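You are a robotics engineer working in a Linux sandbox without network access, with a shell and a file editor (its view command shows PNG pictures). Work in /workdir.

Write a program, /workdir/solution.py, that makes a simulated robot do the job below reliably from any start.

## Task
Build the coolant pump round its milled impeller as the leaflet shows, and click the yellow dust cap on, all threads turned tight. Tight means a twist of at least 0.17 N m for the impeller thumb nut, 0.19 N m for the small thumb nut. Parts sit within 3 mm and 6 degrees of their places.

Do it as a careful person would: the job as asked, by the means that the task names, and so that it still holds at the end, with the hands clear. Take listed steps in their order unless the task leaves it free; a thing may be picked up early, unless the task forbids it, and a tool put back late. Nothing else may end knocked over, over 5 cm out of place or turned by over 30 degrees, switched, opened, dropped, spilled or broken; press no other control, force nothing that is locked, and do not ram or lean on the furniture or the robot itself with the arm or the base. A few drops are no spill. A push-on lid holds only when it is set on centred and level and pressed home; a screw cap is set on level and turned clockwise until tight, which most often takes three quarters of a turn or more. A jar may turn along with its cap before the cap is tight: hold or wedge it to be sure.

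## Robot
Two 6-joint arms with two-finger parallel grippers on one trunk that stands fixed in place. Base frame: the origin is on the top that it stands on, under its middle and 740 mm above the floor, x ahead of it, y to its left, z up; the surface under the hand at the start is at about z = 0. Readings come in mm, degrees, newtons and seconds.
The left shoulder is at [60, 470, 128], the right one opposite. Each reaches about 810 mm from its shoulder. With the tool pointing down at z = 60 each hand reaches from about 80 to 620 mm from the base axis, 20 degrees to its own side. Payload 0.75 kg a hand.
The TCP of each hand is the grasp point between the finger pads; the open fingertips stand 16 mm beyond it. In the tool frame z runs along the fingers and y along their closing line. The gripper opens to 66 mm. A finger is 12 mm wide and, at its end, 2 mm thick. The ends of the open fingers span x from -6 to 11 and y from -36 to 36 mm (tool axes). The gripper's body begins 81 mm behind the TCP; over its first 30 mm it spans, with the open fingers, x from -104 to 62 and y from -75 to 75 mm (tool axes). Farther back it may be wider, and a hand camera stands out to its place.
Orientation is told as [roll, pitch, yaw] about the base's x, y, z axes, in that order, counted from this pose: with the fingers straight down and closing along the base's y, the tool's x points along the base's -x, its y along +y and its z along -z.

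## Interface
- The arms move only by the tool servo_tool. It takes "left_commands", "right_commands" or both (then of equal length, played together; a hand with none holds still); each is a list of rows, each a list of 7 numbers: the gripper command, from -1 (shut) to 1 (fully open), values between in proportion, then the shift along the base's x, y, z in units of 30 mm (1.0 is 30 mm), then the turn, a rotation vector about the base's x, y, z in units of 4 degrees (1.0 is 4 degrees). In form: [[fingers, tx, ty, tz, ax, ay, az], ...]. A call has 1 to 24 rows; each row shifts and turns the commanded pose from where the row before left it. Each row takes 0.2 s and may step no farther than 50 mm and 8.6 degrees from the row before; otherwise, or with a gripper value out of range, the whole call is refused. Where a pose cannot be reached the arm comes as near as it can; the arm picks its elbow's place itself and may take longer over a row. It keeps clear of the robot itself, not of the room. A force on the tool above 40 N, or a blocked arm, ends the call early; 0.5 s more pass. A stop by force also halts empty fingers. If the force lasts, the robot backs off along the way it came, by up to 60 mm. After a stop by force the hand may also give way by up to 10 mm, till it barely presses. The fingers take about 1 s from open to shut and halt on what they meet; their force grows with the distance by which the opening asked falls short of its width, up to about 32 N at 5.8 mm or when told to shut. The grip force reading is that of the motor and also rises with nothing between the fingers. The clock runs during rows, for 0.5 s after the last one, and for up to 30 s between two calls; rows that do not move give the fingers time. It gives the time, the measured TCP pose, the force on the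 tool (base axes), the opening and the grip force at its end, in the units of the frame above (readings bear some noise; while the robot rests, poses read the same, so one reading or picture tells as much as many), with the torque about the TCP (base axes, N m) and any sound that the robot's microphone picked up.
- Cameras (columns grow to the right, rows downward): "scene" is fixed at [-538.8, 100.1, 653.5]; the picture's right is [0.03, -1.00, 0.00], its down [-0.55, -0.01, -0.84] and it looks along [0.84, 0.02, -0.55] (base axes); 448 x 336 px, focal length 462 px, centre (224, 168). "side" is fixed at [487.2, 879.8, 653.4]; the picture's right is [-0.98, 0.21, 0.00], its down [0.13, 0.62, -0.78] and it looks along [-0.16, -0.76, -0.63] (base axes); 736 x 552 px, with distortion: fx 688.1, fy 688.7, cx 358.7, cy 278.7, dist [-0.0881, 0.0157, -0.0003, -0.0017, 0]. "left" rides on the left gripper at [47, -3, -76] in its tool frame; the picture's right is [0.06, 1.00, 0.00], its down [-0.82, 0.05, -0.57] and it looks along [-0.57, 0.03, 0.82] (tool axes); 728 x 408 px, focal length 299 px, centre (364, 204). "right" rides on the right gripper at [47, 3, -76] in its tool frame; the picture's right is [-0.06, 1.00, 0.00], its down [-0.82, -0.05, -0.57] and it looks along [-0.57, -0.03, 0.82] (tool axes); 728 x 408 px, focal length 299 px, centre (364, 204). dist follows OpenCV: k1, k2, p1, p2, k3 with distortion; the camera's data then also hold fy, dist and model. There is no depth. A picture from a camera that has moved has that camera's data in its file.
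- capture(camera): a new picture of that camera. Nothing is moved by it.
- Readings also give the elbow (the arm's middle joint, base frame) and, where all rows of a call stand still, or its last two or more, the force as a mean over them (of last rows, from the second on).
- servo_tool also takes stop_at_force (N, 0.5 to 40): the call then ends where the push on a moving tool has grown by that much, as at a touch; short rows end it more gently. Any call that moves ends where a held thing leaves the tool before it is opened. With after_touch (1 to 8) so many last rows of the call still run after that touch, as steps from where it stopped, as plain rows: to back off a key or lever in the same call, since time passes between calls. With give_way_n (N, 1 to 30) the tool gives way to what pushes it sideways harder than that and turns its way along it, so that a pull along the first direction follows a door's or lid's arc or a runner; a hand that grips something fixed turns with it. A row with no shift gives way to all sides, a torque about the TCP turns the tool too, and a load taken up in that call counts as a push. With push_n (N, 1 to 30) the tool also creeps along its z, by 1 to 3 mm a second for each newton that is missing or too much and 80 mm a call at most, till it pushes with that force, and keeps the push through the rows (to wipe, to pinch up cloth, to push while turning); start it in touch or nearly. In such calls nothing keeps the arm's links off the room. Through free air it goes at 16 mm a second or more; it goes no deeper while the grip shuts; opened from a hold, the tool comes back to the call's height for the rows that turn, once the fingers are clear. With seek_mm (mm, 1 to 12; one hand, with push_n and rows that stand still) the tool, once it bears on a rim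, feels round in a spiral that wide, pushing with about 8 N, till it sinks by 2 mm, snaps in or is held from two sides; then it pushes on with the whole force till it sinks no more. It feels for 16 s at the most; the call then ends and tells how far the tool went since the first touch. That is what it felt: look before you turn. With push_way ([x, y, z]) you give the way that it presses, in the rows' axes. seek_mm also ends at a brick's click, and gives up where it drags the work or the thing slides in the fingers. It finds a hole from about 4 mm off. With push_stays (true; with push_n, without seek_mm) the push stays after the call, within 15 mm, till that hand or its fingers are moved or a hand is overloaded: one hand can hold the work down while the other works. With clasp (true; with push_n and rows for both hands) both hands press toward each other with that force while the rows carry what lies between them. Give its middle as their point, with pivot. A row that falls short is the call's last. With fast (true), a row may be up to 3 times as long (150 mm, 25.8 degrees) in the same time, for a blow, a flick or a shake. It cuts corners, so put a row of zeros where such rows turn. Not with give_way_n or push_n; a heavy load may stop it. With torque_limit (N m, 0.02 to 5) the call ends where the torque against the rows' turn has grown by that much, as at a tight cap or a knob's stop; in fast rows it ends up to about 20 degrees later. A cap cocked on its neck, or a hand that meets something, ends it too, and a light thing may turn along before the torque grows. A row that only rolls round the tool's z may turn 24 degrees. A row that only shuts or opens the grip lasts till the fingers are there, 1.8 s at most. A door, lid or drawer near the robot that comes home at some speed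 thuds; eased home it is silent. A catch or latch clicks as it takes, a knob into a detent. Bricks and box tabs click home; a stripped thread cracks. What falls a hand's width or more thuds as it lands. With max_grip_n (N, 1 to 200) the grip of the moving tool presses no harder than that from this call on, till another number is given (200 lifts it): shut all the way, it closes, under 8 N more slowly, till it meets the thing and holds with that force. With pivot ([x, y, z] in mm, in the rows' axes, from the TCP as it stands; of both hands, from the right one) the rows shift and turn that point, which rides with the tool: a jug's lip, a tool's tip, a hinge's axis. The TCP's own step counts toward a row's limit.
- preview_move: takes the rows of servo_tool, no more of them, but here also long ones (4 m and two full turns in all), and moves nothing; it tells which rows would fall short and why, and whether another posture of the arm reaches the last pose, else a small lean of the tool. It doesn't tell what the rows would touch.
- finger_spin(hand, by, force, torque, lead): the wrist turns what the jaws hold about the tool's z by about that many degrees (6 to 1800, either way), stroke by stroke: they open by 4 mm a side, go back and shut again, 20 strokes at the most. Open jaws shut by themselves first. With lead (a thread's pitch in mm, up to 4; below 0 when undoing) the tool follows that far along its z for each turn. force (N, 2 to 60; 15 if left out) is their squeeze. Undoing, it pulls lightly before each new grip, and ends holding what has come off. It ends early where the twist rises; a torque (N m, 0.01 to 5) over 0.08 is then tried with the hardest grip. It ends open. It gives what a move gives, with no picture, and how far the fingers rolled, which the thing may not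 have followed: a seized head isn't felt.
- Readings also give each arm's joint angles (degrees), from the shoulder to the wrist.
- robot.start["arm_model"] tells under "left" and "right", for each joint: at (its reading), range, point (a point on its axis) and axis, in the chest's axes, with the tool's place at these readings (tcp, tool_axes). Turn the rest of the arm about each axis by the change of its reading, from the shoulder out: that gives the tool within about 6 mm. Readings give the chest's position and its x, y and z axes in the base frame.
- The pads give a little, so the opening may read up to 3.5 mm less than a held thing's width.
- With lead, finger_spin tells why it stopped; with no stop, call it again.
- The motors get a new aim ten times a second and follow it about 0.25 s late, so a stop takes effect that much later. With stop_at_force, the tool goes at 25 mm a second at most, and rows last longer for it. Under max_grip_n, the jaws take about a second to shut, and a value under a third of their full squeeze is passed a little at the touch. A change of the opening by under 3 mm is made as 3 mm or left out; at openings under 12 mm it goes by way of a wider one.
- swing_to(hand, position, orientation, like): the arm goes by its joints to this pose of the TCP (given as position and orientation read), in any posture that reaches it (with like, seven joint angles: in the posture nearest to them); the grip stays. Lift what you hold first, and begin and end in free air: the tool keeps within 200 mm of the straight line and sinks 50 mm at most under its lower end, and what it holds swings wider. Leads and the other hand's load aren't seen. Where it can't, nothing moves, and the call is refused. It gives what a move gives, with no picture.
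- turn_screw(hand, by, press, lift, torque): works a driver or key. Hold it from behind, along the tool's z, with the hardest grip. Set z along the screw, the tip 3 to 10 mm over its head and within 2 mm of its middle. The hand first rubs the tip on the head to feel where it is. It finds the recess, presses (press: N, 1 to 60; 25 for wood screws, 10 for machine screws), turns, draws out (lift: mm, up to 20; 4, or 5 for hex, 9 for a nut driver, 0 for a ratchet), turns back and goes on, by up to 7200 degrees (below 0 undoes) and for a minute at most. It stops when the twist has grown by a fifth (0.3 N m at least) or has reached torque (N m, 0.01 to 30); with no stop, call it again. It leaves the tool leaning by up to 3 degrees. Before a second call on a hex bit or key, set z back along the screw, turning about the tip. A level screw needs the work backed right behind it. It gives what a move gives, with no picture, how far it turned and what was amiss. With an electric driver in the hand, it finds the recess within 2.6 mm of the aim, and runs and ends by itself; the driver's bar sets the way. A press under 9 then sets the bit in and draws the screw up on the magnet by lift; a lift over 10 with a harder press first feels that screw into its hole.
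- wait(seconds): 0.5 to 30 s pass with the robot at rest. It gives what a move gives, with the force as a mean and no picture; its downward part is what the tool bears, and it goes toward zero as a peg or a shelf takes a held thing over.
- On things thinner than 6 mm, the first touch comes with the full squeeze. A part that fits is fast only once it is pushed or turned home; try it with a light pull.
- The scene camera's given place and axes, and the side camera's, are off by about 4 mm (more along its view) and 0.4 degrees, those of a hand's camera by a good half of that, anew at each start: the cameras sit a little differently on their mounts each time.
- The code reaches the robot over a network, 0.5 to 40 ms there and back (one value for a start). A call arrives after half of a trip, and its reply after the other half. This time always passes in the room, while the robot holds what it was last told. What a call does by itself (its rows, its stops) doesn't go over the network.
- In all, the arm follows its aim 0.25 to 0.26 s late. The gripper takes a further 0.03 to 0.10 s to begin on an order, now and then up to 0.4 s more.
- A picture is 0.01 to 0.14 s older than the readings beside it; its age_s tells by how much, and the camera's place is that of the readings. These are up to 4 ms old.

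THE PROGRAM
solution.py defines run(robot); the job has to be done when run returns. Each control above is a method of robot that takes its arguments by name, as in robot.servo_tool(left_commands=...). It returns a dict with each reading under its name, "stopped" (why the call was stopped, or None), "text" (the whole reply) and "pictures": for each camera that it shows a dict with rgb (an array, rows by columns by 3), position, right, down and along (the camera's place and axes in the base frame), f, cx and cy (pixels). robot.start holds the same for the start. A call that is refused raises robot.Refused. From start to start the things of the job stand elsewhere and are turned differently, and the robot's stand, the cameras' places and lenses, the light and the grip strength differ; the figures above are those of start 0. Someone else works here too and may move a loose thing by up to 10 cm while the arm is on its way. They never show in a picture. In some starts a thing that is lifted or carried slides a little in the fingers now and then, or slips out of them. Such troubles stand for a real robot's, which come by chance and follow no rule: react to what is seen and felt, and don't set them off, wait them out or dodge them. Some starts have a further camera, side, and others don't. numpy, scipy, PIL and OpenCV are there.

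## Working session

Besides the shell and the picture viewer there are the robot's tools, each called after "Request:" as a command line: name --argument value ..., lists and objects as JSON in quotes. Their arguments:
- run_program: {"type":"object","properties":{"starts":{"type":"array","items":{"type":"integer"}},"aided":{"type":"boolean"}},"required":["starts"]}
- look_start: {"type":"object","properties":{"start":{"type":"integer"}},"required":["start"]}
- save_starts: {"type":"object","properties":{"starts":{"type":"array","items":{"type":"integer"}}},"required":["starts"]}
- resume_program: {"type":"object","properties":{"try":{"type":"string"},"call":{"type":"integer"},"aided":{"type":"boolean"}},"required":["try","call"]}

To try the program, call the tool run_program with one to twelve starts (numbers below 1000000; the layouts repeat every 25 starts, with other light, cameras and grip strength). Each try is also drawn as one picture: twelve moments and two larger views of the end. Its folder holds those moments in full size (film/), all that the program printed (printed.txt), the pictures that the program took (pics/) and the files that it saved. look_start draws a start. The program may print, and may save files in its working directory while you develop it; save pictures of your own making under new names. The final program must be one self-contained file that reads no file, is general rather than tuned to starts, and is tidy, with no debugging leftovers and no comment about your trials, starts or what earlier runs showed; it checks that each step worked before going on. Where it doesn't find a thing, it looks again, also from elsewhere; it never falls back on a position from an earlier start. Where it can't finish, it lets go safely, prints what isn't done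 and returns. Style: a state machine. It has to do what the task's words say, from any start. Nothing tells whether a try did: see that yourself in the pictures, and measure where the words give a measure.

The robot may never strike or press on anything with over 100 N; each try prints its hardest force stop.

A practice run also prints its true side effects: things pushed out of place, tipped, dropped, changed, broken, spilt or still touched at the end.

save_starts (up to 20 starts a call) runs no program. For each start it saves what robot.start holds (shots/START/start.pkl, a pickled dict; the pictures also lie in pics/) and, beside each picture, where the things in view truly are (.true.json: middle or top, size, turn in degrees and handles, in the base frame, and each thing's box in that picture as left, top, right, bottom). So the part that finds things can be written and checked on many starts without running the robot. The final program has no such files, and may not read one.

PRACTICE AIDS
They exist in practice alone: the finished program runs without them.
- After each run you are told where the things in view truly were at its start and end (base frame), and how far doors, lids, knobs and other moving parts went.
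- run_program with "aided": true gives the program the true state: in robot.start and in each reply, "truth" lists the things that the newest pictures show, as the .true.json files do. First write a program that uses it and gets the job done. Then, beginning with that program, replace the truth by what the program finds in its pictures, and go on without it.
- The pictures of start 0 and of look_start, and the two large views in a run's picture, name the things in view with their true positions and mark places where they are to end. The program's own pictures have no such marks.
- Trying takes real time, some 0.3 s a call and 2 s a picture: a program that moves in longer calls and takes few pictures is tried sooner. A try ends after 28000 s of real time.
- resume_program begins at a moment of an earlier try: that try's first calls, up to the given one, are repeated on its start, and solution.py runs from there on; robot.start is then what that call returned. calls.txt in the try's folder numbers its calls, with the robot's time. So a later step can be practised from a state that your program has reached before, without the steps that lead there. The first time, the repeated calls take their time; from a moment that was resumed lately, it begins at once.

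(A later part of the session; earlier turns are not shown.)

```bash
cd /workdir; cat src/e_arm.py; cat dev/x_dbg.py; cat tmp/x_slip.py
```

```text
# ---------------------------------------------------------------------- arms

def spin(axis, angles):
    """Turns about the y (1) or z (2) axis, for an array of angles."""
    i, j = (axis + 1) % 3, (axis + 2) % 3
    a = np.radians(angles)
    R = np.zeros(a.shape + (3, 3))
    R[..., axis, axis] = 1
    R[..., i, i] = R[..., j, j] = np.cos(a)
    R[..., j, i] = np.sin(a)
    R[..., i, j] = -np.sin(a)
    return R


class Linkage:
    """An arm's ideal geometry. Its angles are waist, shoulder, elbow, roll, pitch and twist."""

    def __init__(self, model, chest):
        points = np.array(model["point"], float)
        self.shoulder = points[1] + chest
        upper = points[3] - points[1]
        self.upper = rot([0, -model["at"][1], 0]) @ [np.hypot(*upper[:2]) * np.sign(model["at"][1] + 11.2), 0, upper[2]]
        self.fore, self.hand = norm(points[5] - points[3]), norm(model["tcp"] - points[5])

    def joints(self, angles):
        """The elbow, the wrist and the tool's pose, for one set of angles or many."""
        a = np.moveaxis(np.asarray(angles, float), -1, 0)
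        waist = spin(2, a[0])
        forearm = waist @ spin(1, a[1] + a[2])
        elbow = self.shoulder + waist @ spin(1, a[1]) @ self.upper
        wrist = elbow + self.fore * forearm[..., 2]
        T = np.zeros(a[0].shape + (4, 4))
        T[..., :3, :3] = forearm @ spin(2, a[3]) @ spin(1, a[4]) @ spin(2, a[5])
        T[..., :3, 3], T[..., 3, 3] = wrist + self.hand * T[..., :3, 2], 1
        return elbow, wrist, T

    def forward(self, angles):
        return self.joints(angles)[2]

    def solve(self, T):
        """The angles for one pose or many; out of reach, the arm is stretched toward it."""
        x, y, z = np.moveaxis(T[..., :3, 3] - self.hand * T[..., :3, 2] - self.shoulder, -1, 0)
        span, upper, crook = np.sqrt(x * x + y * y + z * z), norm(self.upper), bearing(self.upper[::-2])
        bend = np.arccos(np.clip((span ** 2 - upper ** 2 - self.fore ** 2) / (2 * upper * self.fore), -1, 1))
        lean = np.arctan2(np.hypot(x, y), z) - np.arctan2(self.fore * np.sin(bend), upper + self.fore * np.cos(bend))
        waist, shoulder, elbow = np.degrees(np.arctan2(y, x)), np.degrees(lean) - crook, np.degrees(bend) + crook
        R = np.swapaxes(spin(2, waist) @ spin(1, shoulder + elbow), -1, -2) @ T[..., :3, :3]
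        wrist = np.degrees([np.arctan2(R[..., 1, 2], R[..., 0, 2]), np.arccos(np.clip(R[..., 2, 2], -1, 1)),
                            np.arctan2(R[..., 2, 1], -R[..., 2, 0])])
        return np.stack([waist, shoulder, elbow, *wrist], -1)


class Calibration:
    """A Kalman filter that learns, from pictures of the pedestal, where it stands and how the arms err.

    For each arm: six offsets of the joints, six of its foot, and six for the coarseness of the present
    readings. Then the pedestal's x, y and turn.
    """

    COARSE = 0.045
    SPREAD = [1.0, 0.5, 0.5, 2.0, 2.0, 4.0] + [1.2, 1.2, 1.0, 0.2, 0.2, 0.2] + [COARSE] * 6
    DRIFT = [0.01] * 6 + [0.03] * 3 + [0.005] * 3 + [0] * 6

    def __init__(self):
        self.state = np.zeros(39)
        self.doubt = np.diag(np.r_[self.SPREAD, self.SPREAD, 50, 50, 20] ** 2)

    def errors(self, arm, state=None):
        part = (self.state if state is None else state)[18 * arm.number:]
        foot = pose(arm.linkage.shoulder)
        return part[:6] + part[12:18], nudge(foot, part[6:12]) @ inverse(foot)

    def pedestal(self, state=None):
        x, y, turn = (self.state if state is None else state)[36:]
        return pose([x, y, 0], rot_z(turn))

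    def forget(self, numbers, values, spreads):
        self.state[numbers] = values
        self.doubt[numbers, :] = self.doubt[:, numbers] = 0
        self.doubt[numbers, numbers] = np.square(spreads)

    def pedestal_anew(self, T):
        self.forget([36, 37, 38], [T[0, 3], T[1, 3], bearing(T[:3, 0])], [50, 50, 20])

    def arm_anew(self, arm):
        self.forget(18 * arm.number + np.arange(18), 0, self.SPREAD)
        arm.calibrated = False

    def pedestal_nudged(self):
        self.doubt[36:, 36:] += np.diag([0.8, 0.8, 0.4]) ** 2

    def joints_moved(self, arm, moved):
        self.forget(18 * arm.number + 12 + np.flatnonzero(moved), 0, self.COARSE)

    def learn(self, arm, fit, gate):
        """Takes in a fit of the pedestal, unless it is too unlikely. Tells whether it did."""
        def miss(state):
            offsets, foot = self.errors(arm, state)
            camera = foot @ arm.linkage.forward(arm.angles + offsets) @ arm.mount
            return step_between(fit.T, inverse(camera) @ self.pedestal(state))

        noise = 2 * np.linalg.inv(fit.information) + np.diag([0.12, 0.12, 0.2, 0.06, 0.06, 0.04]) ** 2
        doubt = self.doubt + np.diag(np.r_[self.DRIFT, self.DRIFT, 0.05, 0.05, 0.03] ** 2)
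        state, J = self.state, np.zeros((6, 39))
        for _ in range(3):
            now = miss(state)
            for i in np.r_[18 * arm.number + np.arange(18), 36:39]:
                J[:, i] = (miss(state + 0.01 * (np.arange(39) == i)) - now) / 0.01
            news, weight = J @ (state - self.state) - now, np.linalg.inv(J @ doubt @ J.T + noise)
            gain = doubt @ J.T @ weight
            state = self.state + gain @ news
        if news @ weight @ news > gate:
            return False
        self.state, self.doubt = state, doubt - gain @ J @ doubt
        self.doubt = (self.doubt + self.doubt.T) / 2
        return True


class Trouble(Exception):
    """A move did not go as it should."""


class NoWay(Trouble):
    """The robot's own body or its joints bar every way to a pose."""


class Arm:
    """One arm. Poses are true ones, as far as the calibration knows; angles are those of the motors.

    A soft joint with friction rests off its aim: by its droop, and by its play times slack, which is
    1 or -1 after it has moved, less after its aim has turned back, and more while it presses on something.
    """

    FINE = np.array([0.04, 0.08, 0.05, 0.04, 0.04, 0.12])
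    LOWEST = np.array([-172, -100, 30, -170, 10, -168])
    HIGHEST = np.array([172, 68, 168, 170, 122, 168])
    OPEN = 66.0

    def __init__(self, robot, hand, calibration):
        self.robot, self.hand, self.calibration = robot, hand, calibration
        self.number = list(MOUNTS).index(hand)
        self.linkage = Linkage(robot.start["arm_model"][hand], np.array(robot.start["chest position"], float))
        self.angles, self.trim = np.zeros(6), np.zeros(6)       # trim is what the model of the droop misses
        self.opening, self.mount, self.calibrated = self.OPEN, MOUNTS[hand], False
        self.load, self.held = None, None       # the thing in the fingers, and its pose in the tool frame
        self.view = None                        # a picture with open fingers, for judging what others would show
        self.snapped = False                    # whether something has been heard to snap home
        self.take_readings(robot.start)
        self.aim, self.adrift = self.angles + self.droop(self.angles), True

    def take_readings(self, reply):
        axes = Rotation.from_euler("xyz", reply[self.hand + "_orientation"], degrees=True).as_matrix() @ DOWN
        before, self.angles = self.angles, self.linkage.solve(pose(reply[self.hand + "_position"], axes))
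        self.calibration.joints_moved(self, np.abs(self.angles - before) > self.FINE)
        self.width, self.reply = reply[self.hand + "_width"], reply
        self.snapped |= any(line.startswith("heard") and "snap" in line for line in reply.get("text", "").splitlines())

    def pose_at(self, angles):
        offsets, foot = self.calibration.errors(self)
        return foot @ self.linkage.forward(angles + offsets)

    def angles_for(self, T):
        offsets, foot = self.calibration.errors(self)
        return self.linkage.solve(inverse(foot) @ T) - offsets

    def allows(self, angles):
        return ((angles > self.LOWEST) & (angles < self.HIGHEST)).all(-1) & (angles[..., 2] < 177 + 0.41 * angles[..., 1])

    @property
    def pose(self):
        return self.pose_at(self.angles)

    def miss(self, T, point):
        """The way from a point of the tool to where it is at pose T."""
        return carry(T, point) - carry(self.pose, point)

    @property
    def torque(self):
        """The twist with which the hand's load resists a clockwise turn."""
        return -float(np.dot(self.reply[self.hand + "_wrist_torque"], self.linkage.forward(self.angles)[:3, 2]))

    @property
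    def push(self):
        """The force with which the hand presses down."""
        return self.reply[self.hand + "_ft_force"][2]

    def droop(self, angles):
        elbow, wrist, T = self.linkage.joints(angles)
        elbow, wrist, tool = (norm((point - self.linkage.shoulder)[:2]) for point in (elbow, wrist, T[:3, 3]))
        elbow *= np.sign(angles[1] + bearing(self.linkage.upper[::-2]))
        weight = self.load.kind.weight if self.load else 0
        return np.array([0, -0.0028 * wrist - weight * tool / 2300,
                         -0.00115 * (wrist - elbow) - weight * (tool - elbow) / 4000, 0, -0.06, 0])

    def play(self, angles):
        radius = norm((self.linkage.joints(angles)[1] - self.linkage.shoulder)[:2])
        return np.array([0.12, 0.27 + 0.0019 * radius, 0.46, 0.1, 0.24, 0.16])

    def aim_for(self, angles, slack):
        return angles + self.droop(angles) + self.trim + slack * self.play(angles)

    @property
    def slack(self):
        return (self.aim - self.aim_for(self.angles, 0)) / self.play(self.angles)

    def balls(self, angles, width, load=True):
        """The middles and radii of balls that fill the arm, the hand and its load, for a list of angles."""
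        offsets, foot = self.calibration.errors(self)
        elbow, wrist, T = self.linkage.joints(np.asarray(angles) + offsets)
        hand = hand_balls(width)
        if load and self.load:
            part = self.load.kind.balls()
            hand = np.vstack([hand, np.c_[carry(self.held, part[:, :3]), part[:, 3]]])
        along = np.linspace(0, 1, 6)[:, None]
        middles = np.concatenate([hand[:, :3] @ np.swapaxes(T[:, :3, :3], 1, 2) + T[:, None, :3, 3],
                                  elbow[:, None] * (1 - along) + wrist[:, None] * along], 1)
        return carry(foot, middles), np.r_[hand[:, 3], np.full(6, 38.0)]

    def look(self):
        return self.mounted(Picture(self.robot.capture(camera=self.hand)["pictures"][self.hand]))

    def mounted(self, picture, width=None):
        """Gives a picture of this hand's camera its place, and masks the fingers."""
        picture.camera, picture.doubt = self.pose @ self.mount, (2, 0.4, 0.4) if self.calibrated else (15, 4, 4)
        covered = np.zeros_like(picture.free)
        for outline in finger_outlines(width or self.width):
            cv2.fillPoly(covered, [np.round(picture.project(carry(inverse(self.mount), outline))).astype(np.int32)], 1)
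        picture.free = 1 - cv2.dilate(covered, np.ones((7, 7), np.uint8))
        return picture

    def find_mount(self, picture):
        """Finds from the fingers' outlines how the camera sits on the hand."""
        fit = picture.fit(fingers_shape(self.width), inverse(MOUNTS[self.hand]), (2, 2, 2, 0.25, 0.25, 0.25),
                          reaches=(20, 10, 5, 2.5, 1.5))
        if fit.share > 0.7:
            self.mount = inverse(fit.T)
        return fit.share > 0.7

    def anchor(self):
        """Makes the robot's aim known again after a call that ended early, without moving the arm."""
        if self.adrift:
            aim = self.aim_for(self.angles, 0)
            T = self.linkage.forward(aim)
            orientation = Rotation.from_matrix(T[:3, :3] @ DOWN).as_euler("xyz", degrees=True)
            try:
                reply = self.robot.swing_to(hand=self.hand, position=T[:3, 3].tolist(), orientation=orientation.tolist(),
                                            like=list(self.reply[self.hand + "_joint angles"]))
            except self.robot.Refused:
                return
            self.take_readings(reply)
            self.aim, self.adrift = aim, bool(reply["stopped"])

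    def rows(self, aims):
        poses = self.linkage.forward(np.array(aims))
        return [[self.opening / 33 - 1, *((B[:3, 3] - A[:3, 3]) / 30).tolist(),
                 *(rotvec(B[:3, :3] @ A[:3, :3].T) / 4).tolist()] for A, B in zip(poses, poses[1:])]

    def reaches(self, path):
        """Asks the robot whether it can go through a list of angles."""
        self.anchor()
        path = np.array([self.angles, *path])[np.unique(np.linspace(0, len(path), 25).round().astype(int))]
        rows = self.rows([self.aim, *(self.aim_for(b, np.sign(b - a)) for a, b in zip(path, path[1:]))])
        text = self.robot.preview_move(**{self.hand + "_commands": rows})["text"]
        if "fall short" in text: note("  preview", text[:260].replace("\n", " "))  #dbg
        return "fall short" not in text

    def send(self, aims, told=np.zeros(6), way=np.zeros(6), **options):
        """Takes the aim through a list of angles, so that the joints move as told, at last in the given way.

        Tells whether the call ran to its end.
        """
        start = self.angles
        reply = self.robot.servo_tool(**{self.hand + "_commands": self.rows([self.aim, *aims])}, **options)
        self.take_readings(reply)
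        self.calibration.joints_moved(self, np.abs(told) > self.FINE)
        if reply["stopped"] or "short by" in reply["text"]:
            note("  stopped:", reply["stopped"] or [l[:400] for l in reply["text"].splitlines() if "short by" in l], level=2 if options else 0)  #dbg
            self.aim, self.adrift = self.angles, True
            self.check_load()
            return False
        JOINTS.append((SPY.n, self.hand, self.aim, aims[-1], start, self.angles, told, self.trim, self.droop(self.angles), self.reply[self.hand + "_ft_force"], len(aims)))  #dbg
        self.aim = aims[-1]
        free = (np.abs(told) > 0.1) & (np.abs(self.angles - start - told) < 0.4 * np.abs(told))
        limit = 0.1 + 0.4 * self.play(self.angles)
        self.trim = np.clip(self.trim + free * (self.aim - self.aim_for(self.angles, way)), -limit, limit)
        self.check_load()
        return True

    def check_load(self):
        if self.load and (self.width < 0.4 * self.load.kind.width or "held thing left" in (self.reply["stopped"] or "")):
            raise Trouble(f"the {self.load.kind.name} has slipped out of the fingers")

    def bridge(self, start, end, shift=46, turn=8):
        """Angles from start to end that lie a row apart at most."""
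        step = step_between(*self.linkage.forward(np.array([start, end])))
        return list(np.linspace(start, end, int(max(norm(step[:3]) / shift, norm(step[3:]) / turn)) + 2)[1:])

    def follow(self, path):
        """Takes the joints through a list of angles, making up for the play wherever one turns back."""
        self.anchor()
        path = list(path)
        while path:
            start, slack, reached, aims = self.angles, np.clip(self.slack, -1, 1), self.angles, []
            while path and len(aims) < 20:
                step = path.pop(0) - reached
                moving = np.abs(step) > self.FINE
                slack, reached = np.where(moving, np.sign(step), slack), reached + step * moving
                aims += self.bridge(aims[-1] if aims else self.aim, self.aim_for(reached, slack))
            if not self.send(aims[:24], reached - start, slack):
                return False
        return True

    def sweep(self, stations):
        """A smooth list of angles through the stations, a row apart."""
        stations = np.array([self.angles, *stations])
        fine = np.vstack([np.linspace(a, b, 12, endpoint=False) for a, b in zip(stations, stations[1:])] + [stations[-1]])
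        poses = self.linkage.forward(fine)
        shifts = norm(np.diff(poses[:, :3, 3], axis=0), axis=1)
        turns = norm(rotvec(poses[1:, :3, :3] @ np.swapaxes(poses[:-1, :3, :3], 1, 2)), axis=1)
        rows = np.r_[0, np.cumsum(np.maximum(shifts / 40, turns / 7) + 1e-9)]
        marks = np.linspace(0, 1, int(rows[-1]) + 3)
        marks = rows[-1] * np.interp(marks, (0, marks[1], marks[-2], 1), (0, marks[1] / 2, (marks[-2] + 1) / 2, 1))
        return np.array([np.interp(marks[1:], rows, column) for column in fine.T]).T

    def glide(self, T, pace=12.0):
        """Goes to a pose along a straight line, by pace mm a row."""
        start = self.pose
        step = step_between(start, T)
        count = int(max(norm(step[:3]) / pace, norm(step[3:]) / 6)) + 1
        return self.follow([self.angles_for(nudge(start, step * (k + 1) / count)) for k in range(count)])

    def rise(self, height, pace=10.0):
        """Goes straight up till the tool is that high."""
        goal = shifted(self.pose, [0, 0, height - self.pose[2, 3]])
        for _ in range(3):
            if self.pose[2, 3] < height - 5:
                self.glide(goal, pace)

    def creep(self, step, pace=3.0):
        """Shifts the tool without turning it. Only the waist's play is made up for, so that this
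        is exact as long as the tool goes on sinking."""
        self.anchor()
        goal = self.angles_for(shifted(self.pose, step))
        now, then = self.linkage.forward(np.array([self.angles, goal]))[:, :3, 3]
        step, told, slack = then - now, goal - self.angles, self.slack[0]
        if abs(told[0]) > self.FINE[0] and np.sign(told[0]) * slack < 1:
            step += np.cross(UP, now - self.linkage.shoulder) * np.radians((np.sign(told[0]) - slack) * self.play(goal)[0])
        start, count = self.linkage.forward(self.aim), min(int(norm(step) / pace) + 1, 24)
        return self.send([self.linkage.solve(shifted(start, step * (k + 1) / count)) for k in range(count)],
                         told, np.sign(told))

    def ease(self, slack=0.9):
        """Takes back so much of the aim that the tool no longer presses."""
        self.anchor()
        self.send(self.bridge(self.aim, self.aim_for(self.angles, np.clip(self.slack, -slack, slack)), shift=4))

    def twist(self, by, pace=23.0, **options):
        """Turns the last joint alone, by pace degrees a row; clockwise from above is positive."""
        self.anchor()
        turn = np.array([0, 0, 0, 0, 0, by])
        return self.send(np.linspace(self.aim, self.aim + turn, int(abs(by) / pace) + 2)[1:], turn, np.sign(turn), **options)

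    def seek(self, force):
        """Lets the robot feel round for the hole beneath the load, and push it in."""
        self.send([self.aim], push_n=force, seek_mm=3, push_way=[0, 0, -1])
        self.aim, self.adrift = self.aim_for(self.angles, 0), True

    def grip(self, opening, force=200):
        self.opening = float(np.clip(opening, 0, self.OPEN))
        self.send([self.aim], max_grip_n=force)




# ---- development harness
import pickle,time,sys
np.set_printoptions(suppress=True,precision=1,linewidth=220)
KINDS={'shaft seal':SEAL,'bronze spacer':SPACER,'milled impeller':IMPELLER,'dowel pin':PIN,'pump casing':CASING,'inlet cover':COVER,'impeller thumb nut':IMPELLER_NUT,'dust cap':CAP,'small thumb nut':NUT,'dowel holder':HOLDER}
class Spy:
    def __init__(s,robot): s.r=robot; s.start=robot.start; s.Refused=robot.Refused; s.truth=robot.start.get('truth'); s.n=0; s.last=robot.start; s.cams=[]
    def __getattr__(s,name):
        f=getattr(s.r,name)
        def g(**k):
            try: r=f(**k)
            except s.Refused as e: s.n+=1; note('REFUSED',name,str(e)[:300]); raise
            s.n+=1; s.last=r
            if r.get('truth'): s.truth=r['truth']
            if sounds(r): note('SOUND',sounds(r))
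            return r
        return g
def sounds(r): return [l[:120] for l in r.get('text','').split('\n') if 'sound' in l.lower() or 'heard' in l.lower()]
JOINTS=[]; SPY=None; LOG=None; CAMS=[]; _print=print
def note(*a,level=0):
    s=f'[{SPY.n}] '+' '.join(f'{x:.2f}' if isinstance(x,float) else str(x) for x in a)
    LOG.write(f'{level} {s}\n'); LOG.flush()
    if level<0: _print(s)
def print(*a): note(*a,level=-1)
def note_sightings(pic,seen):
    note('  sees',', '.join(f'{t.kind.name.split()[0]}-{t.kind.name.split()[-1]}{round(tilt_of(t.kind.lie)) or str()} {t.T[0,3]:.0f},{t.T[1,3]:.0f}{(chr(44)+str(round(t.T[2,3])))*(t.kind.upright is PIN)} {t.likeness:.2f}/{t.scale:.1f}' for t in seen),level=1)
def note_truth(job):
    tr=SPY.truth
    if not tr: return
    p=[t for t in tr if t['name']=='pump pedestal']
    if not p: return
    P=pose([*p[0]['centre'][:2],0],rot_z(p[0]['yaw'])); c=carry(P@job.seat,[0,0,8])
    ts=[t for t in tr if KINDS.get(t['name']) is job.step.kind]
    if ts:
        t=min(ts,key=lambda t:norm(t['centre']-c)); note('   truth',t['name'],carry(inverse(P),t['centre']),t['foot_top_z'],'tilt',t['tilt'],'ped',p[0]['centre'][:2],p[0]['yaw'])
class _P(pickle.Pickler):
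    def persistent_id(s,o):
        if isinstance(o,Spy): return ('robot',)
        if isinstance(o,Kind) and o.name!='pedestal': return ('kind',o.name)+(() if o.upright is o else (o.upright.fallen.index(o),))
        if isinstance(o,Step): return ('step',STEPS.index(o))
        if isinstance(o,type) and globals().get(o.__name__) is o and o.__module__==__name__: return ('class',o.__name__)
class _U(pickle.Unpickler):
    def persistent_load(s,p):
        if p[0]=='robot': return SPY
        if p[0]=='step': return STEPS[p[1]]
        if p[0]=='kind': k=[k for k in globals().values() if isinstance(k,Kind) and k.name==p[1]][0]; return k.fallen[p[2]] if p[2:] else k
        return globals()[p[1]]
def note_state(job,state):
    name=state.__name__
    note('==',name,job.step.kind.name if job.steps else '',f"t={SPY.last.get('time',0):.0f}",level=0)
    if name in ('next_step','recover','align','screw','press','find_pedestal','check','insert','pick','set_down'):
        for v in [a.view for a in job.arms]: v._edge_maps=v._colours=None; v.rgb=v.tone=None
        for a in job.arms: a.reply={k:v for k,v in a.reply.items() if k!='pictures'}
        with open(f'ck_{SPY.n}.pkl','wb') as f: _P(f).dump((SPY.n,SPY.truth,job,name))
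    if name==STOP_AT[0] and len(STEPS)-len(job.steps)>=STOP_AT[1]: raise SystemExit
_look=Arm.look
def _logged(arm):
    p=_look(arm); CAMS.append(dict(n=SPY.n,hand=arm.hand,camera=p.camera,mount=arm.mount,width=arm.width,ped=arm.calibration.pedestal(),held=arm.held if arm.load else None,load=arm.load and arm.load.kind.name,truth=SPY.truth,doubt=p.doubt)); return p
Arm.look=_logged
def run(robot):
    global SPY,LOG
    SPY=Spy(robot); LOG=open('log.txt','w'); t0=time.process_time()
    if globals().get('NOSIDE'): SPY.start=dict(robot.start,pictures={k:v for k,v in robot.start['pictures'].items() if k!='side'})
    try:
        if FROM: SPY.n,SPY.truth,job,name=_U(open(FROM,'rb')).load(); job.__dict__={**dict(turned=0.,fast=False),**job.__dict__}; job.room.__dict__={**Room(job.arms).__dict__,**job.room.__dict__}; (experiment(job) if 'experiment' in globals() else job.run(getattr(job,name)))
        else: experiment(Job(SPY)) if 'experiment' in globals() else Job(SPY).run()
    except SystemExit: pass
    except Exception:
        import traceback; note(traceback.format_exc()[-900:],level=-1)
    finally: pickle.dump(CAMS,open('cams.pkl','wb')); pickle.dump(JOINTS,open('joints.pkl','wb')); _print('calls',SPY.n,'cpu',round(time.process_time()-t0))

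_send=Arm.send; _travel=Job.travel; DROP=dict(at=None,done=set(),rng=None)
def _t(job,arm,goal):
    if DROP['rng'] is None:
        DROP['rng']=np.random.default_rng(int(sum(SPY.start['left_joint angles'])*100)%100000); DROP['steps']=set(DROP['rng'].choice(12,NDROP,replace=False).tolist()); note('DROP plan',DROP['steps'])
    i=len(STEPS)-len(job.steps)
    if arm.load and i in DROP['steps']:
        DROP['steps'].discard(i); DROP['at']=(arm,int(DROP['rng'].integers(1,12)))
    try: return _travel(job,arm,goal)
    finally: DROP['at']=None
def _s(arm,aims,*a,**k):
    if DROP['at'] and DROP['at'][0] is arm and len(aims)>1:
        n=min(DROP['at'][1],len(aims)-1); DROP['at']=None; aims=list(aims)[:n+2]
        rows=arm.rows([arm.aim,*aims])
        for r in rows[n-1:]: r[0]=min((arm.width+12)/33-1,1)
        arm.take_readings(arm.robot.servo_tool(**{arm.hand+'_commands':rows})); arm.aim=aims[-1]
        kind=arm.load.kind; load,arm.load=arm.load,None; note('DROP',kind.name,'row',n,arm.pose[:3,3])
        arm.grip(0); arm.load=load; arm.robot.wait(seconds=1)
        arm.robot.capture(camera='side'); arm.robot.capture(camera='scene')
        note('FELL',[(t['centre'],t['tilt']) for t in SPY.truth or [] if KINDS.get(t['name']) is kind])
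        arm.check_load(); return False
    return _send(arm,aims,*a,**k)
Job.travel=_t; Arm.send=_s; NDROP=4
```

```bash
cd /workdir; ls runs | tail -30; cat dev/lg; for s in 501 508 509; do echo "=== $s"; W=200 dev/lg 034_start$s 1 | grep -n -A60 "set down at" | cut -c1-220 | head -50; done
```

```text
029_start4
030_start0
030_start14
030_start16
030_start4
031_start14
033_start401
033_start402
033_start404
033_start406
033_start407
033_start409
033_start410
033_start411
033_start412
033_start413
033_start416
033_start417
034_start500
034_start501
034_start503
034_start505
034_start508
034_start509
034_start514
034_start515
034_start518
034_start519
034_start521
034_start523
#!/bin/bash
# lg run level [grep-from] 
awk -v L=${2:-0} '$1<=L || $1 !~ /^-?[0-9]$/ {sub(/^-?[0-9] /,""); print}' /workdir/runs/$1/log.txt | cut -c1-${W:-200}
=== 501
171:[291]   set down at [164.2  -0.4  41.2] tilt 179.57 lean 55.20 [  60.1   49.8   65.8   43.3   94.4 -127.5] 11.40
172-[294] == approach dowel pin t=285
173-[294]  plan left lean 0 direct True cost 1 [-77.7  31.5  80.5   0.7  68.    0.7] [164.1  -0.2   0. ]
174-[301]   stray pin 90 share 0.29 n 19 [ 44.8   5.1  20.    0.   -0.  122.6]
175-[301]   sees dowel-holder 144,-120 0.91/1.1, small-nut 229,-23 0.82/1.3, small-nut 356,17 0.77/1.3, small-nut 105,39 0.69/1.7, dowel-pin 163,-1,-1 0.43/1.4
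176-[301] == find dowel pin t=0
177-[301] == search dowel pin t=0
178-[305]   sees casing-casing 556,287 0.84/0.4, dowel-holder 145,-119 0.81/0.3, impeller-impeller 406,352 0.87/0.4, inlet-cover 72,205 0.70/0.3, small-nut 357,19 0.82/0.3, small-nut 228,-23 0.70/0.3, sma
179-[305]   sees inlet-cover 78,212 0.81/0.5, dowel-holder 142,-113 0.83/0.5, impeller-impeller 408,357 0.87/0.4, small-nut 227,-16 0.83/0.5, small-nut 354,24 0.77/0.4, dust-cap 23,-166 0.66/0.5, casing-c
180-[305] == find dowel pin t=0
181-[305] == approach dowel pin t=0
182-[305]  plan left lean -16 direct True cost 5 [-80.8  38.6  68.    0.7  58.2   2.7] [153.6 -95.6   4.5]
183-[309]   stray pin 90 share 0.32 n 24 [-37.   -2.5  20.   -0.    0.  136.2]
184-[309]   sees dowel-holder 145,-120 0.91/1.3, small-nut 229,-23 0.83/1.7
185-[309] == find dowel pin t=0
186-[309] == search dowel pin t=0
187-[313]   sees casing-casing 556,287 0.84/0.4, dowel-holder 145,-119 0.81/0.3, impeller-impeller 406,352 0.87/0.4, inlet-cover 72,205 0.69/0.3, small-nut 357,19 0.83/0.3, small-nut 228,-23 0.70/0.3, sma
188-[313]   sees inlet-cover 78,212 0.80/0.5, dowel-holder 142,-113 0.83/0.5, impeller-impeller 408,357 0.89/0.4, small-nut 227,-16 0.85/0.5, small-nut 354,24 0.79/0.4, dust-cap 23,-166 0.66/0.5, casing-c
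189-[313] == find dowel pin t=0
190-[313] == approach dowel pin t=0
191-[313]  plan left lean -16 direct True cost 5 [-80.8  38.6  68.    0.7  58.1   2.9] [153.6 -95.6   4.6]
192-[317]   stray pin 90 share 0.23 n 18 [-28.3   1.4  20.    0.   -0.  105.3]
193-[317]   sees dowel-holder 145,-120 0.92/1.3, small-nut 229,-23 0.80/1.7
194-[317] == find dowel pin t=0
195-[317] == search dowel pin t=0
196-[321]   sees casing-casing 556,287 0.84/0.4, dowel-holder 145,-119 0.82/0.3, impeller-impeller 406,352 0.88/0.4, inlet-cover 72,205 0.69/0.3, small-nut 357,19 0.83/0.3, small-nut 228,-23 0.70/0.3, sma
197-[321]   sees inlet-cover 78,212 0.81/0.5, dowel-holder 142,-113 0.83/0.5, impeller-impeller 408,357 0.87/0.4, small-nut 227,-16 0.84/0.5, small-nut 354,24 0.78/0.4, dust-cap 23,-166 0.66/0.5, casing-c
198-[321] == find dowel pin t=0
199-[321] == approach dowel pin t=0
200-[321]  plan left lean -16 direct True cost 5 [-80.9  38.6  68.    0.7  58.2   2.7] [153.5 -95.6   4.5]
201-[325]   stray pin 90 share 0.33 n 26 [-36.6  -2.4  20.    0.   -0.  135.1]
202-[325]   sees dowel-holder 145,-120 0.92/1.3, small-nut 229,-23 0.84/1.7
203-[325] == find dowel pin t=0
204-[325] == search dowel pin t=0
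205-[329]   sees casing-casing 556,287 0.84/0.4, impeller-impeller 406,352 0.88/0.4, dowel-holder 145,-119 0.81/0.3, inlet-cover 72,205 0.69/0.3, small-nut 357,19 0.83/0.3, small-nut 228,-23 0.70/0.3, sma
206-[329]   sees inlet-cover 78,212 0.79/0.5, dowel-holder 142,-113 0.83/0.5, impeller-impeller 408,357 0.88/0.4, small-nut 227,-16 0.84/0.5, small-nut 354,24 0.79/0.4, dust-cap 23,-166 0.67/0.5, casing-c
207-[329] == find dowel pin t=0
208-[329] == approach dowel pin t=0
209-[329]  plan left lean -16 direct True cost 5 [-80.8  38.6  67.9   0.7  58.3   2.9] [153.6 -95.6   4.5]
210-[333]   stray pin 90 share 0.28 n 18 [-27.3   1.5  20.    0.   -0.  105.1]
211-[333]   sees dowel-holder 145,-120 0.91/1.3, small-nut 228,-23 0.78/1.7
212-[333] == find dowel pin t=0
213-[333] == search dowel pin t=0
214-[337]   sees casing-casing 556,287 0.84/0.4, dowel-holder 145,-119 0.82/0.3, impeller-impeller 406,352 0.87/0.4, inlet-cover 72,205 0.68/0.3, small-nut 357,19 0.82/0.3, small-nut 228,-23 0.70/0.3, sma
215-[337]   sees inlet-cover 78,212 0.80/0.5, dowel-holder 142,-113 0.82/0.5, impeller-impeller 408,357 0.87/0.4, small-nut 227,-16 0.84/0.5, small-nut 354,24 0.81/0.4, dust-cap 23,-166 0.67/0.5, casing-c
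216-[337] == find dowel pin t=0
217-[337] == approach dowel pin t=0
218-[337]  plan left lean -16 direct True cost 5 [-80.8  38.7  67.8   0.7  58.4   2.7] [153.6 -95.6   4.6]
219-[341]   stray pin 90 share 0.26 n 20 [-26.7   2.   20.    0.   -0.  108.8]
220-[341]   sees dowel-holder 145,-120 0.91/1.3, small-nut 229,-23 0.82/1.7
=== 508
171:[283]   set down at [164.1 -15.2  -2.4] tilt 0.18 lean 57.21 [  59.    49.6   67.6   45.7   96.8 -126.4] 10.50
172-[286] == approach dowel pin t=313
173-[286]  plan left lean 0 direct True cost 1 [-77.2  34.5  75.3   0.3  73.6  -0.9] [164.1 -15.2   0. ]
174-[293]   sees inlet-cover 237,-91 0.77/1.1, dust-cap 2,-105 0.84/1.3, small-nut 349,17 0.75/1.3, dowel-pin 168,-15,0 0.37/1.4
175-[293] == find dowel pin t=0
176-[293] == approach dowel pin t=0
177-[293]  plan left lean -24 direct True cost 12 [-83.   47.8  53.2  -1.7  58.5   6.8] [ 124.4 -166.6    4. ]
178-[296]   stray pin 90 share 0.28 n 30 [  12.3   27.5   20.    -0.     0.  -179.6]
179-[296]   sees dowel-holder 101,-175 0.81/1.4
180-[296] == find dowel pin t=0
181-[296] == search dowel pin t=0
182-[300]   sees dowel-holder 89,-184 0.84/0.3, casing-casing 496,151 0.78/0.4, impeller-impeller 166,275 0.85/0.4, small-nut 128,203 0.88/0.4, small-nut 338,15 0.85/0.4, small-nut 28,92 0.73/0.3, impelle
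183-[300]   sees dowel-holder 104,-176 0.87/0.7, impeller-impeller 182,278 0.90/0.7, casing-casing 509,151 0.77/0.5, dust-cap 6,-107 0.87/0.8, small-nut 146,208 0.89/0.7, small-nut 48,99 0.89/0.8, small-n
184-[304]   sees impeller-impeller 182,277 0.90/1.1, casing-casing 507,145 0.77/0.6, small-nut 145,208 0.70/1.1, impeller-nut 426,290 0.55/0.7
185-[310]   sees casing-casing 507,146 0.84/1.0, inlet-cover 236,-92 0.80/0.9, small-nut 47,100 0.84/0.6, small-nut 145,207 0.80/0.6, small-nut 349,17 0.72/1.0, dowel-pin90 158,-10,0 0.67/0.7, dowel-pin90
186-[310] == find dowel pin t=0
187-[310] == approach dowel pin t=0
188-[310]  plan right lean 40 direct False cost 79 [61.4 32.3 95.3 45.7 61.  68.2] [158.  -10.2  -0. ]
189-[314]   stray pin 90 share 0.27 n 24 [-24.1   3.8  20.   -0.    0.  108. ]
190-[314]   sees inlet-cover 236,-91 0.83/1.6, dowel-holder 101,-174 0.76/1.5, dust-cap 1,-104 0.64/1.4, dowel-pin90 169,-16,0 0.37/1.5
191-[314] == find dowel pin t=0
192-[314] == search dowel pin t=0
193-[318]   sees dowel-holder 89,-184 0.84/0.3, casing-casing 496,151 0.77/0.4, impeller-impeller 166,275 0.87/0.4, small-nut 128,203 0.87/0.4, small-nut 338,14 0.85/0.4, small-nut 28,92 0.71/0.3, impelle
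194-[318]   sees dowel-holder 104,-176 0.88/0.7, impeller-impeller 182,278 0.90/0.7, casing-casing 510,151 0.78/0.5, dust-cap 6,-107 0.86/0.8, small-nut 146,208 0.89/0.7, small-nut 48,99 0.88/0.8, small-n
195-[322]   sees casing-casing 508,147 0.81/0.9, impeller-impeller 184,277 0.84/0.7, small-nut 350,18 0.81/1.0, small-nut 47,101 0.79/0.8, small-nut 146,208 0.79/0.7, dust-cap 3,-104 0.74/1.1
196-[328]   sees casing-casing 506,146 0.80/0.7, inlet-cover 236,-91 0.72/0.9
197-[331]   sees inlet-cover 236,-91 0.77/1.1, small-nut 349,17 0.72/1.0, impeller-nut 427,290 0.61/1.0
198-[334]   sees impeller-impeller 182,277 0.88/1.1, casing-casing 506,145 0.75/0.6, small-nut 144,208 0.72/1.1, impeller-nut 426,289 0.54/0.7
199-[340]   stray pin 90 share 0.38 n 18 [ 31.2 -33.5  20.   -0.    0.   31.1]
200-[340]   sees casing-casing 506,147 0.81/0.6, small-nut 348,16 0.80/0.7, dowel-holder 101,-177 0.68/1.1
201-[346]   sees 
202-[350]   sees impeller-impeller 180,275 0.79/0.6, small-nut 45,99 0.80/0.7, small-nut 142,206 0.75/0.6
203-[356]   sees dowel-holder 99,-176 0.73/1.0
204-[362]   sees small-nut 349,16 0.77/0.6, impeller-nut 427,289 0.56/0.9
205-[365]   sees impeller-impeller 183,276 0.87/0.7, small-nut 146,208 0.81/0.6, small-nut 47,100 0.70/0.5
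206-[372]   sees 
207-[379]   sees 
208-[383]   sees dust-cap 2,-105 0.83/0.9, impeller-impeller 181,276 0.79/0.6, small-nut 143,207 0.80/0.7
209-[390]   sees 
210-[397]   sees 
211-[397] == search dowel pin t=0
212-[401]   sees dowel-holder 89,-184 0.83/0.3, casing-casing 496,151 0.78/0.4, impeller-impeller 166,275 0.85/0.4, small-nut 128,203 0.88/0.4, small-nut 338,14 0.84/0.4, small-nut 28,92 0.72/0.3, impelle
213-[401]   sees dowel-holder 104,-176 0.88/0.7, impeller-impeller 182,278 0.90/0.7, casing-casing 510,151 0.77/0.5, dust-cap 6,-107 0.87/0.8, small-nut 146,208 0.89/0.7, small-nut 48,99 0.87/0.8, small-n
214-[401] == find dowel pin t=0
215-[401] == approach dowel pin t=0
216-[401]  plan left lean -24 direct True cost 12 [-82.8  48.2  52.3  -1.4  59.    6.2] [ 127.6 -168.     4.1]
217-[405]   stray pin 90 share 0.25 n 24 [-19.9  15.9  20.    0.   -0.  139.8]
218-[405]   sees dowel-holder 101,-175 0.82/1.4
219-[405] == find dowel pin t=0
220-[405] == search dowel pin t=0
=== 509
173:[294]   set down at [105.2 -44.7   0.6] tilt 89.76 lean 13.19 [83.6 30.1 89.8 -0.8 72.1 20.5] 12.30
174-[297] == approach dowel pin t=297
175-[297]  plan left lean -8 direct True cost 3 [-86.3  35.3  72.8  -2.6  59.7 -13.9] [ 95.2 -62.    0. ]
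176-[303]   stray pin 90 share 0.33 n 24 [-22.8  16.2  20.   -0.    0.  149.9]
177-[303]   sees inlet-cover 160,-246 0.79/0.9, dowel-holder 185,-90 0.74/1.2, small-nut 161,-5 0.80/1.6, dowel-pin90 89,-61,0 0.52/1.4
178-[303]  plan left lean 40 direct False cost 78 [-75.6  27.6 103.3 -63.4  27.6 -90.2] [ 88.5 -61.2  -0.3]
179-[307]   sees dust-cap 114,87 0.82/1.6, small-nut 161,-4 0.78/1.6, dowel-pin90 90,-62,-1 0.62/1.5
180-[307]  plan left lean 40 direct False cost 75 [-75.6  27.7 103.3 -63.6  26.9 -90.8] [ 90.3 -62.3  -1.1]
181-[308] == pick dowel pin t=0
182-[312]   spot share 0.67 [-0.3  0.6  0.2 -0.   0.  -1.3]
183-[316]   at grasp [ 1.5 -0.5 -1.6  1.   0.3 -0.8]
184-[318]   load share 0.63 [-0.3 -0.4  0.2 -0.9 -0.4  1.4] w 6.40
185-[321]   load share 0.69 [ 0.1  0.  -0.  -0.   0.  -0. ] w 6.40
186-[321] == set_down dowel pin t=0
187-[325]   load share 0.56 [-0.  -0.1 -0.  -0.3 -0.1  0. ] w 6.40
188-[331]   lower 3.00 [ 0.   0.  -0.4] [2.4, 1.3, 15.4]
189:[331]   set down at [133.4 178.6  -0.4] tilt 0.84 lean 49.91 [-43.8  13.2 130.2 -56.9  63.6 141.2] 15.40
190-[334] == approach dowel pin t=350
191-[334]  plan left lean 0 direct True cost 2 [-75.3   1.2 126.2  -4.5  48.3  -2.1] [133.6 178.8   0. ]
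192-[337]   sees dowel-holder 186,-90 0.85/0.8, dust-cap 115,86 0.93/1.1, small-nut 162,-5 0.79/0.9, small-nut 216,248 0.79/1.6, dowel-pin 136,180,-1 0.47/1.4
193-[337] == find dowel pin t=0
194-[337] == search dowel pin t=0
195-[341]   sees casing-casing 415,221 0.86/0.4, dowel-holder 191,-84 0.86/0.3, inlet-cover 162,-240 0.80/0.3, impeller-impeller 366,490 0.89/0.4, small-nut 169,1 0.83/0.3, small-nut 226,252 0.83/0.3, dus
196-[341]   sees inlet-cover 161,-250 0.83/0.5, impeller-impeller 362,481 0.91/0.5, dowel-holder 188,-92 0.81/0.5, dust-cap 120,84 0.89/0.5, small-nut 165,-8 0.84/0.5, casing-casing 413,214 0.65/0.5, smal
197-[341] == find dowel pin t=0
198-[341] == approach dowel pin t=0
199-[341]  plan left lean -16 direct True cost 6 [-78.   41.1  62.8  -4.3  56.4  -2.1] [ 177.7 -105.3    2.7]
200-[345]   stray pin 90 share 0.31 n 20 [-25.8   5.9  20.    0.   -0.  121.9]
201-[345]   sees dowel-holder 185,-90 0.93/1.5, inlet-cover 160,-246 0.78/1.0
202-[345] == find dowel pin t=0
203-[345] == search dowel pin t=0
204-[349]   sees casing-casing 415,221 0.85/0.4, dowel-holder 191,-84 0.87/0.3, inlet-cover 162,-240 0.80/0.3, impeller-impeller 366,490 0.90/0.4, small-nut 226,252 0.83/0.3, small-nut 169,1 0.82/0.3, dus
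205-[349]   sees inlet-cover 161,-250 0.83/0.5, impeller-impeller 362,481 0.90/0.5, dowel-holder 188,-92 0.81/0.5, dust-cap 120,83 0.88/0.5, small-nut 165,-8 0.83/0.5, casing-casing 413,213 0.63/0.5, smal
206-[349] == find dowel pin t=0
207-[349] == approach dowel pin t=0
208-[349]  plan left lean -16 direct True cost 6 [-79.5  41.   63.2   0.7  56.2 -20.5] [ 177.6 -105.3    2.6]
209-[353]   stray pin 90 share 0.29 n 22 [ 25.2 -10.5  20.    0.   -0.  131.4]
210-[353]   sees dowel-holder 185,-89 0.93/1.5, inlet-cover 160,-245 0.71/1.0
211-[353] == find dowel pin t=0
212-[353] == search dowel pin t=0
213-[357]   sees casing-casing 415,220 0.85/0.4, dowel-holder 191,-84 0.87/0.3, inlet-cover 162,-240 0.79/0.3, impeller-impeller 366,490 0.89/0.4, small-nut 227,252 0.85/0.3, small-nut 169,1 0.83/0.3, dus
214-[357]   sees inlet-cover 161,-250 0.84/0.5, impeller-impeller 362,480 0.90/0.5, dowel-holder 188,-92 0.81/0.5, dust-cap 120,84 0.88/0.5, small-nut 165,-8 0.84/0.5, casing-casing 413,213 0.63/0.5, smal
215-[357] == find dowel pin t=0
216-[357] == approach dowel pin t=0
217-[357]  plan left lean -16 direct True cost 6 [-78.   40.7  63.7  -4.2  55.4  -2.1] [ 177.6 -105.3    2.6]
218-[361]   stray pin 90 share 0.37 n 22 [-26.2   5.5  20.    0.   -0.  119.7]
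219-[361]   sees dowel-holder 185,-90 0.93/1.5, inlet-cover 160,-245 0.78/1.0
220-[361] == find dowel pin t=0
221-[361] == search dowel pin t=0
222-[365]   sees casing-casing 415,221 0.85/0.4, dowel-holder 191,-84 0.87/0.3, inlet-cover 162,-240 0.80/0.3, impeller-impeller 366,490 0.89/0.4, small-nut 226,252 0.84/0.3, small-nut 169,1 0.83/0.3, dus
```

```bash
cd /workdir; cat dev/ed.py; cat tmp/s5.py; cat dev/ck.py; cat dev/lib.py | head -80; ls runs/034_start501 | head -30; ls runs/034_start501/pics | wc -l
```

```text
def sub(f,a,b,n=1):
    f='/workdir/'+f
    s=open(f).read(); assert s.count(a)>=1,(f,a); assert n==0 or s.count(a)==n,(f,a,s.count(a)); open(f,'w').write(s.replace(a,b))
import sys,re,os; sys.path.insert(0,'/workdir/dev')
from lib import *
ims=[]
for run,n0,off in [('033_start409',385,[-10,9,0]),('030_start0',0,[0,0,0])]:
    C=cams(run); k=0
    for n,c in C.items():
        if n<n0: continue
        t=[t for t in c['truth'] or [] if t['name']=='milled impeller']
        if not t or not t[0]['tilt']>50: continue
        t=t[0]; X=np.array(t['centre'])+off; q=carry(inverse(c['camera']),X)
        if q[2]<60 or q[2]>500: continue
        p,_=load_pic(run,n); uv=p.project(q)
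        if not p.shows(uv[None],30)[0]: continue
        k+=1
        if k>11: break
        t0=time.time(); f=sightings(p,[IMPELLER,HOLDER,NUT,SPACER,COVER,*IMPELLER.fallen],[])
        f=[x for x in f if norm(x.T[:2,3]-X[:2])<50 or x.kind.upright is IMPELLER]
        print(run,n,t['tilt'],f'{299/q[2]:.1f}',[(x.kind.name,round(tilt_of(x.kind.lie)),x.T[:2,3].round(),round(bearing(x.T[:3,0])),round(x.likeness,2)) for x in f],round(time.time()-t0,1))
        im=overlay(p,[(x.kind.shape,inverse(p.camera)@x.T) for x in f],s=3); r=int(50*299/q[2]*3); im=cv2.getRectSubPix(im,(2*r,2*r),tuple(map(float,uv*3))); im=cv2.resize(im,(300,300),interpolation=cv2.INTER_AREA)
        cv2.putText(im,f'{n} {299/q[2]:.1f}',(3,14),0,.5,(0,0,255)); ims.append(im)
print(len(ims)); ims=ims[:20]; ims+=[ims[0]*0]*(-len(ims)%5)
cv2.imwrite('tmp/o.png',np.vstack([np.hstack(ims[i:i+5]) for i in range(0,len(ims),5)]))
import sys; sys.path.insert(0,'/workdir/dev')
from lib import *
class _U(pickle.Unpickler):
    def persistent_load(s,p):
        if p[0]=='robot': return None
        if p[0]=='step': return STEPS[p[1]]
        if p[0]=='kind': k=[k for k in list(globals().values()) if isinstance(k,Kind) and k.name==p[1]][0].upright; return k.fallen[p[2]] if p[2:] else k
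        return globals()[p[1]]
    def find_class(s,m,n):
        import lib
        if hasattr(lib,n) and not m.startswith(('numpy','collections','builtins')): return getattr(lib,n)
        return super().find_class(m,n)
def ck(run,n): return _U(open(f'/workdir/runs/{run}/ck_{n}.pkl','rb')).load()
import sys,glob,pickle,json,time
sys.path.insert(0,'/workdir/tmp')
for _f in sorted(glob.glob('/workdir/src/*.py')): exec(compile(open(_f).read(),_f,'exec'))
np.set_printoptions(suppress=True,precision=2,linewidth=190)
from mont import mont
exec(open('/workdir/dev/lib_dbg.py').read())
def overlay(pic,items,s=2,box=None,gam=1.):
    im=cv2.resize(pic.rgb[:,:,::-1],None,fx=s,fy=s,interpolation=cv2.INTER_CUBIC)
    if gam!=1: im=cv2.convertScaleAbs((im/255.)**gam*255)
    for it in items:
        sh,T=it[:2]; scr=it[2] if len(it)>2 else ()
        _,P,uv,n,w=pic.visible_edges(sh,T,scr)
        if not len(uv): continue
        off,st,br=pic.find_edges(uv,n,1.5)
        for p,o,t in zip(uv,off,st):
            cv2.circle(im,tuple(int(x) for x in np.round(((p+.5)*s-.5)*16)),int(16*max(1,s/3)),(0,255,0) if abs(o)<.8 and t>3 else (0,0,255),-1,cv2.LINE_AA,4)
    if box: im=im[int(box[1]*s):int(box[3]*s),int(box[0]*s):int(box[2]*s)]
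    return im
def read_pose(r,h): return pose(r[h+'_position'],Rotation.from_euler('xyz',r[h+'_orientation'],degrees=True).as_matrix()@DOWN)
def shape_fit(make,par,free,views,rounds=6,reach=(3,2,1.5,1.5,1.5,1.5),spread=(30,30,30,8,8,8),sig=2.,verbose=True):
    """views: list of [pic,T,extra]; joint GN over shape params and poses"""
    par=dict(par); p0=dict(par)
    for it in range(rounds):
        A=np.eye(len(free))/sig**2; bb=np.array([(p0[k]-par[k])/sig**2 for k in free]); sc=[]
        for v in views:
            pic=v[0]; ex=v[2:] ; sh=make(par,*ex)
            f=pic.fit(sh,v[1],spread,reaches=(reach[min(it,len(reach)-1)],)); v[1]=T=f.T; sc.append(f.share)
            idx,P,uv,n,w=pic.visible_edges(sh,T); r=reach[min(it,len(reach)-1)]
            if len(idx)<8: continue
            off,st,br=pic.find_edges(uv,n,r); eye=inverse(T)[:3,3]
            Js=[]
            for k in free:
                P2=make({**par,k:par[k]+.01},*ex).edges(eye)[0][idx]; Js.append(((pic.project(carry(T,P2))-uv)*n).sum(1)/.01)
            Jp=[((pic.project(carry(nudge(T,np.eye(6)[i]*.01),P))-uv)*n).sum(1)/.01 for i in range(6)]+[-br]
            Js=np.array(Js).T; Jp=np.array(Jp).T
            W=w*st**2/(st**2+9)/(1+(off/(r/2.5))**2)**2/.25
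            Hp=Jp.T@(Jp*W[:,None])+np.diag(1/np.r_[spread,.25]**2); C=Js.T@(Jp*W[:,None]); Hi=np.linalg.inv(Hp)
            A+=Js.T@(Js*W[:,None])-C@Hi@C.T; bb+=Js.T@(W*off)-C@Hi@(Jp.T@(W*off))
        d=np.linalg.solve(A,bb)
        for k,x in zip(free,d): par[k]+=x
    if verbose:
        sd=np.sqrt(np.diag(np.linalg.inv(A)))
        print('share',np.round(sc,2)); print(', '.join(f'{k}={par[k]:.2f}±{s:.2f}' for k,s in zip(free,sd)))
    return par
KINDS={'shaft seal':SEAL,'bronze spacer':SPACER,'milled impeller':IMPELLER,'dowel pin':PIN,'pump casing':CASING,'inlet cover':COVER,'impeller thumb nut':IMPELLER_NUT,'dust cap':CAP,'small thumb nut':NUT,'dowel holder':HOLDER}
def judge(thing,truth,tol=30):
    c=[(norm(np.array(t['centre'][:2])-thing.T[:2,3]),t['name']) for t in truth if t['name'] in KINDS and t['name']!='dowel pin']
    d,n=min(c); return ('ok' if KINDS[n] is thing.kind else n) if d<tol else 'none',d
def cams(run): return {c['n']:c for c in pickle.load(open(f'/workdir/runs/{run}/cams.pkl','rb'))}
def load_pic(run,n,cam=None):
    fs=sorted([f for f in glob.glob(f'/workdir/runs/{run}/pics/*.png') if f.endswith(('left.png','right.png'))],key=lambda f:int(f.split('/')[-1].split('_')[0])); C=list(cams(run)); f=fs[len(fs)-len(C)+C.index(n)]; d=json.load(open(f[:-4]+'.json')); d['rgb']=cv2.imread(f)[:,:,::-1]; p=Picture(d); c=cams(run).get(n)
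    if c and cam in (None,c['hand']):
        p.camera,p.doubt=c['camera'],c['doubt']; cov=np.zeros_like(p.free)
        for o in finger_outlines(c['width']): cv2.fillPoly(cov,[np.round(p.project(carry(inverse(c['mount']),o))).astype(np.int32)],1)
        p.free=1-cv2.dilate(cov,np.ones((7,7),np.uint8))
    return p,c
calls.txt
cams.pkl
ck_0.pkl
ck_100.pkl
ck_113.pkl
ck_126.pkl
ck_138.pkl
ck_153.pkl
ck_154.pkl
ck_158.pkl
ck_171.pkl
ck_184.pkl
ck_196.pkl
ck_206.pkl
ck_207.pkl
ck_211.pkl
ck_224.pkl
ck_230.pkl
ck_232.pkl
ck_253.pkl
ck_267.pkl
ck_280.pkl
ck_39.pkl
ck_52.pkl
ck_64.pkl
ck_82.pkl
ck_83.pkl
ck_87.pkl
film
film.png
172
```

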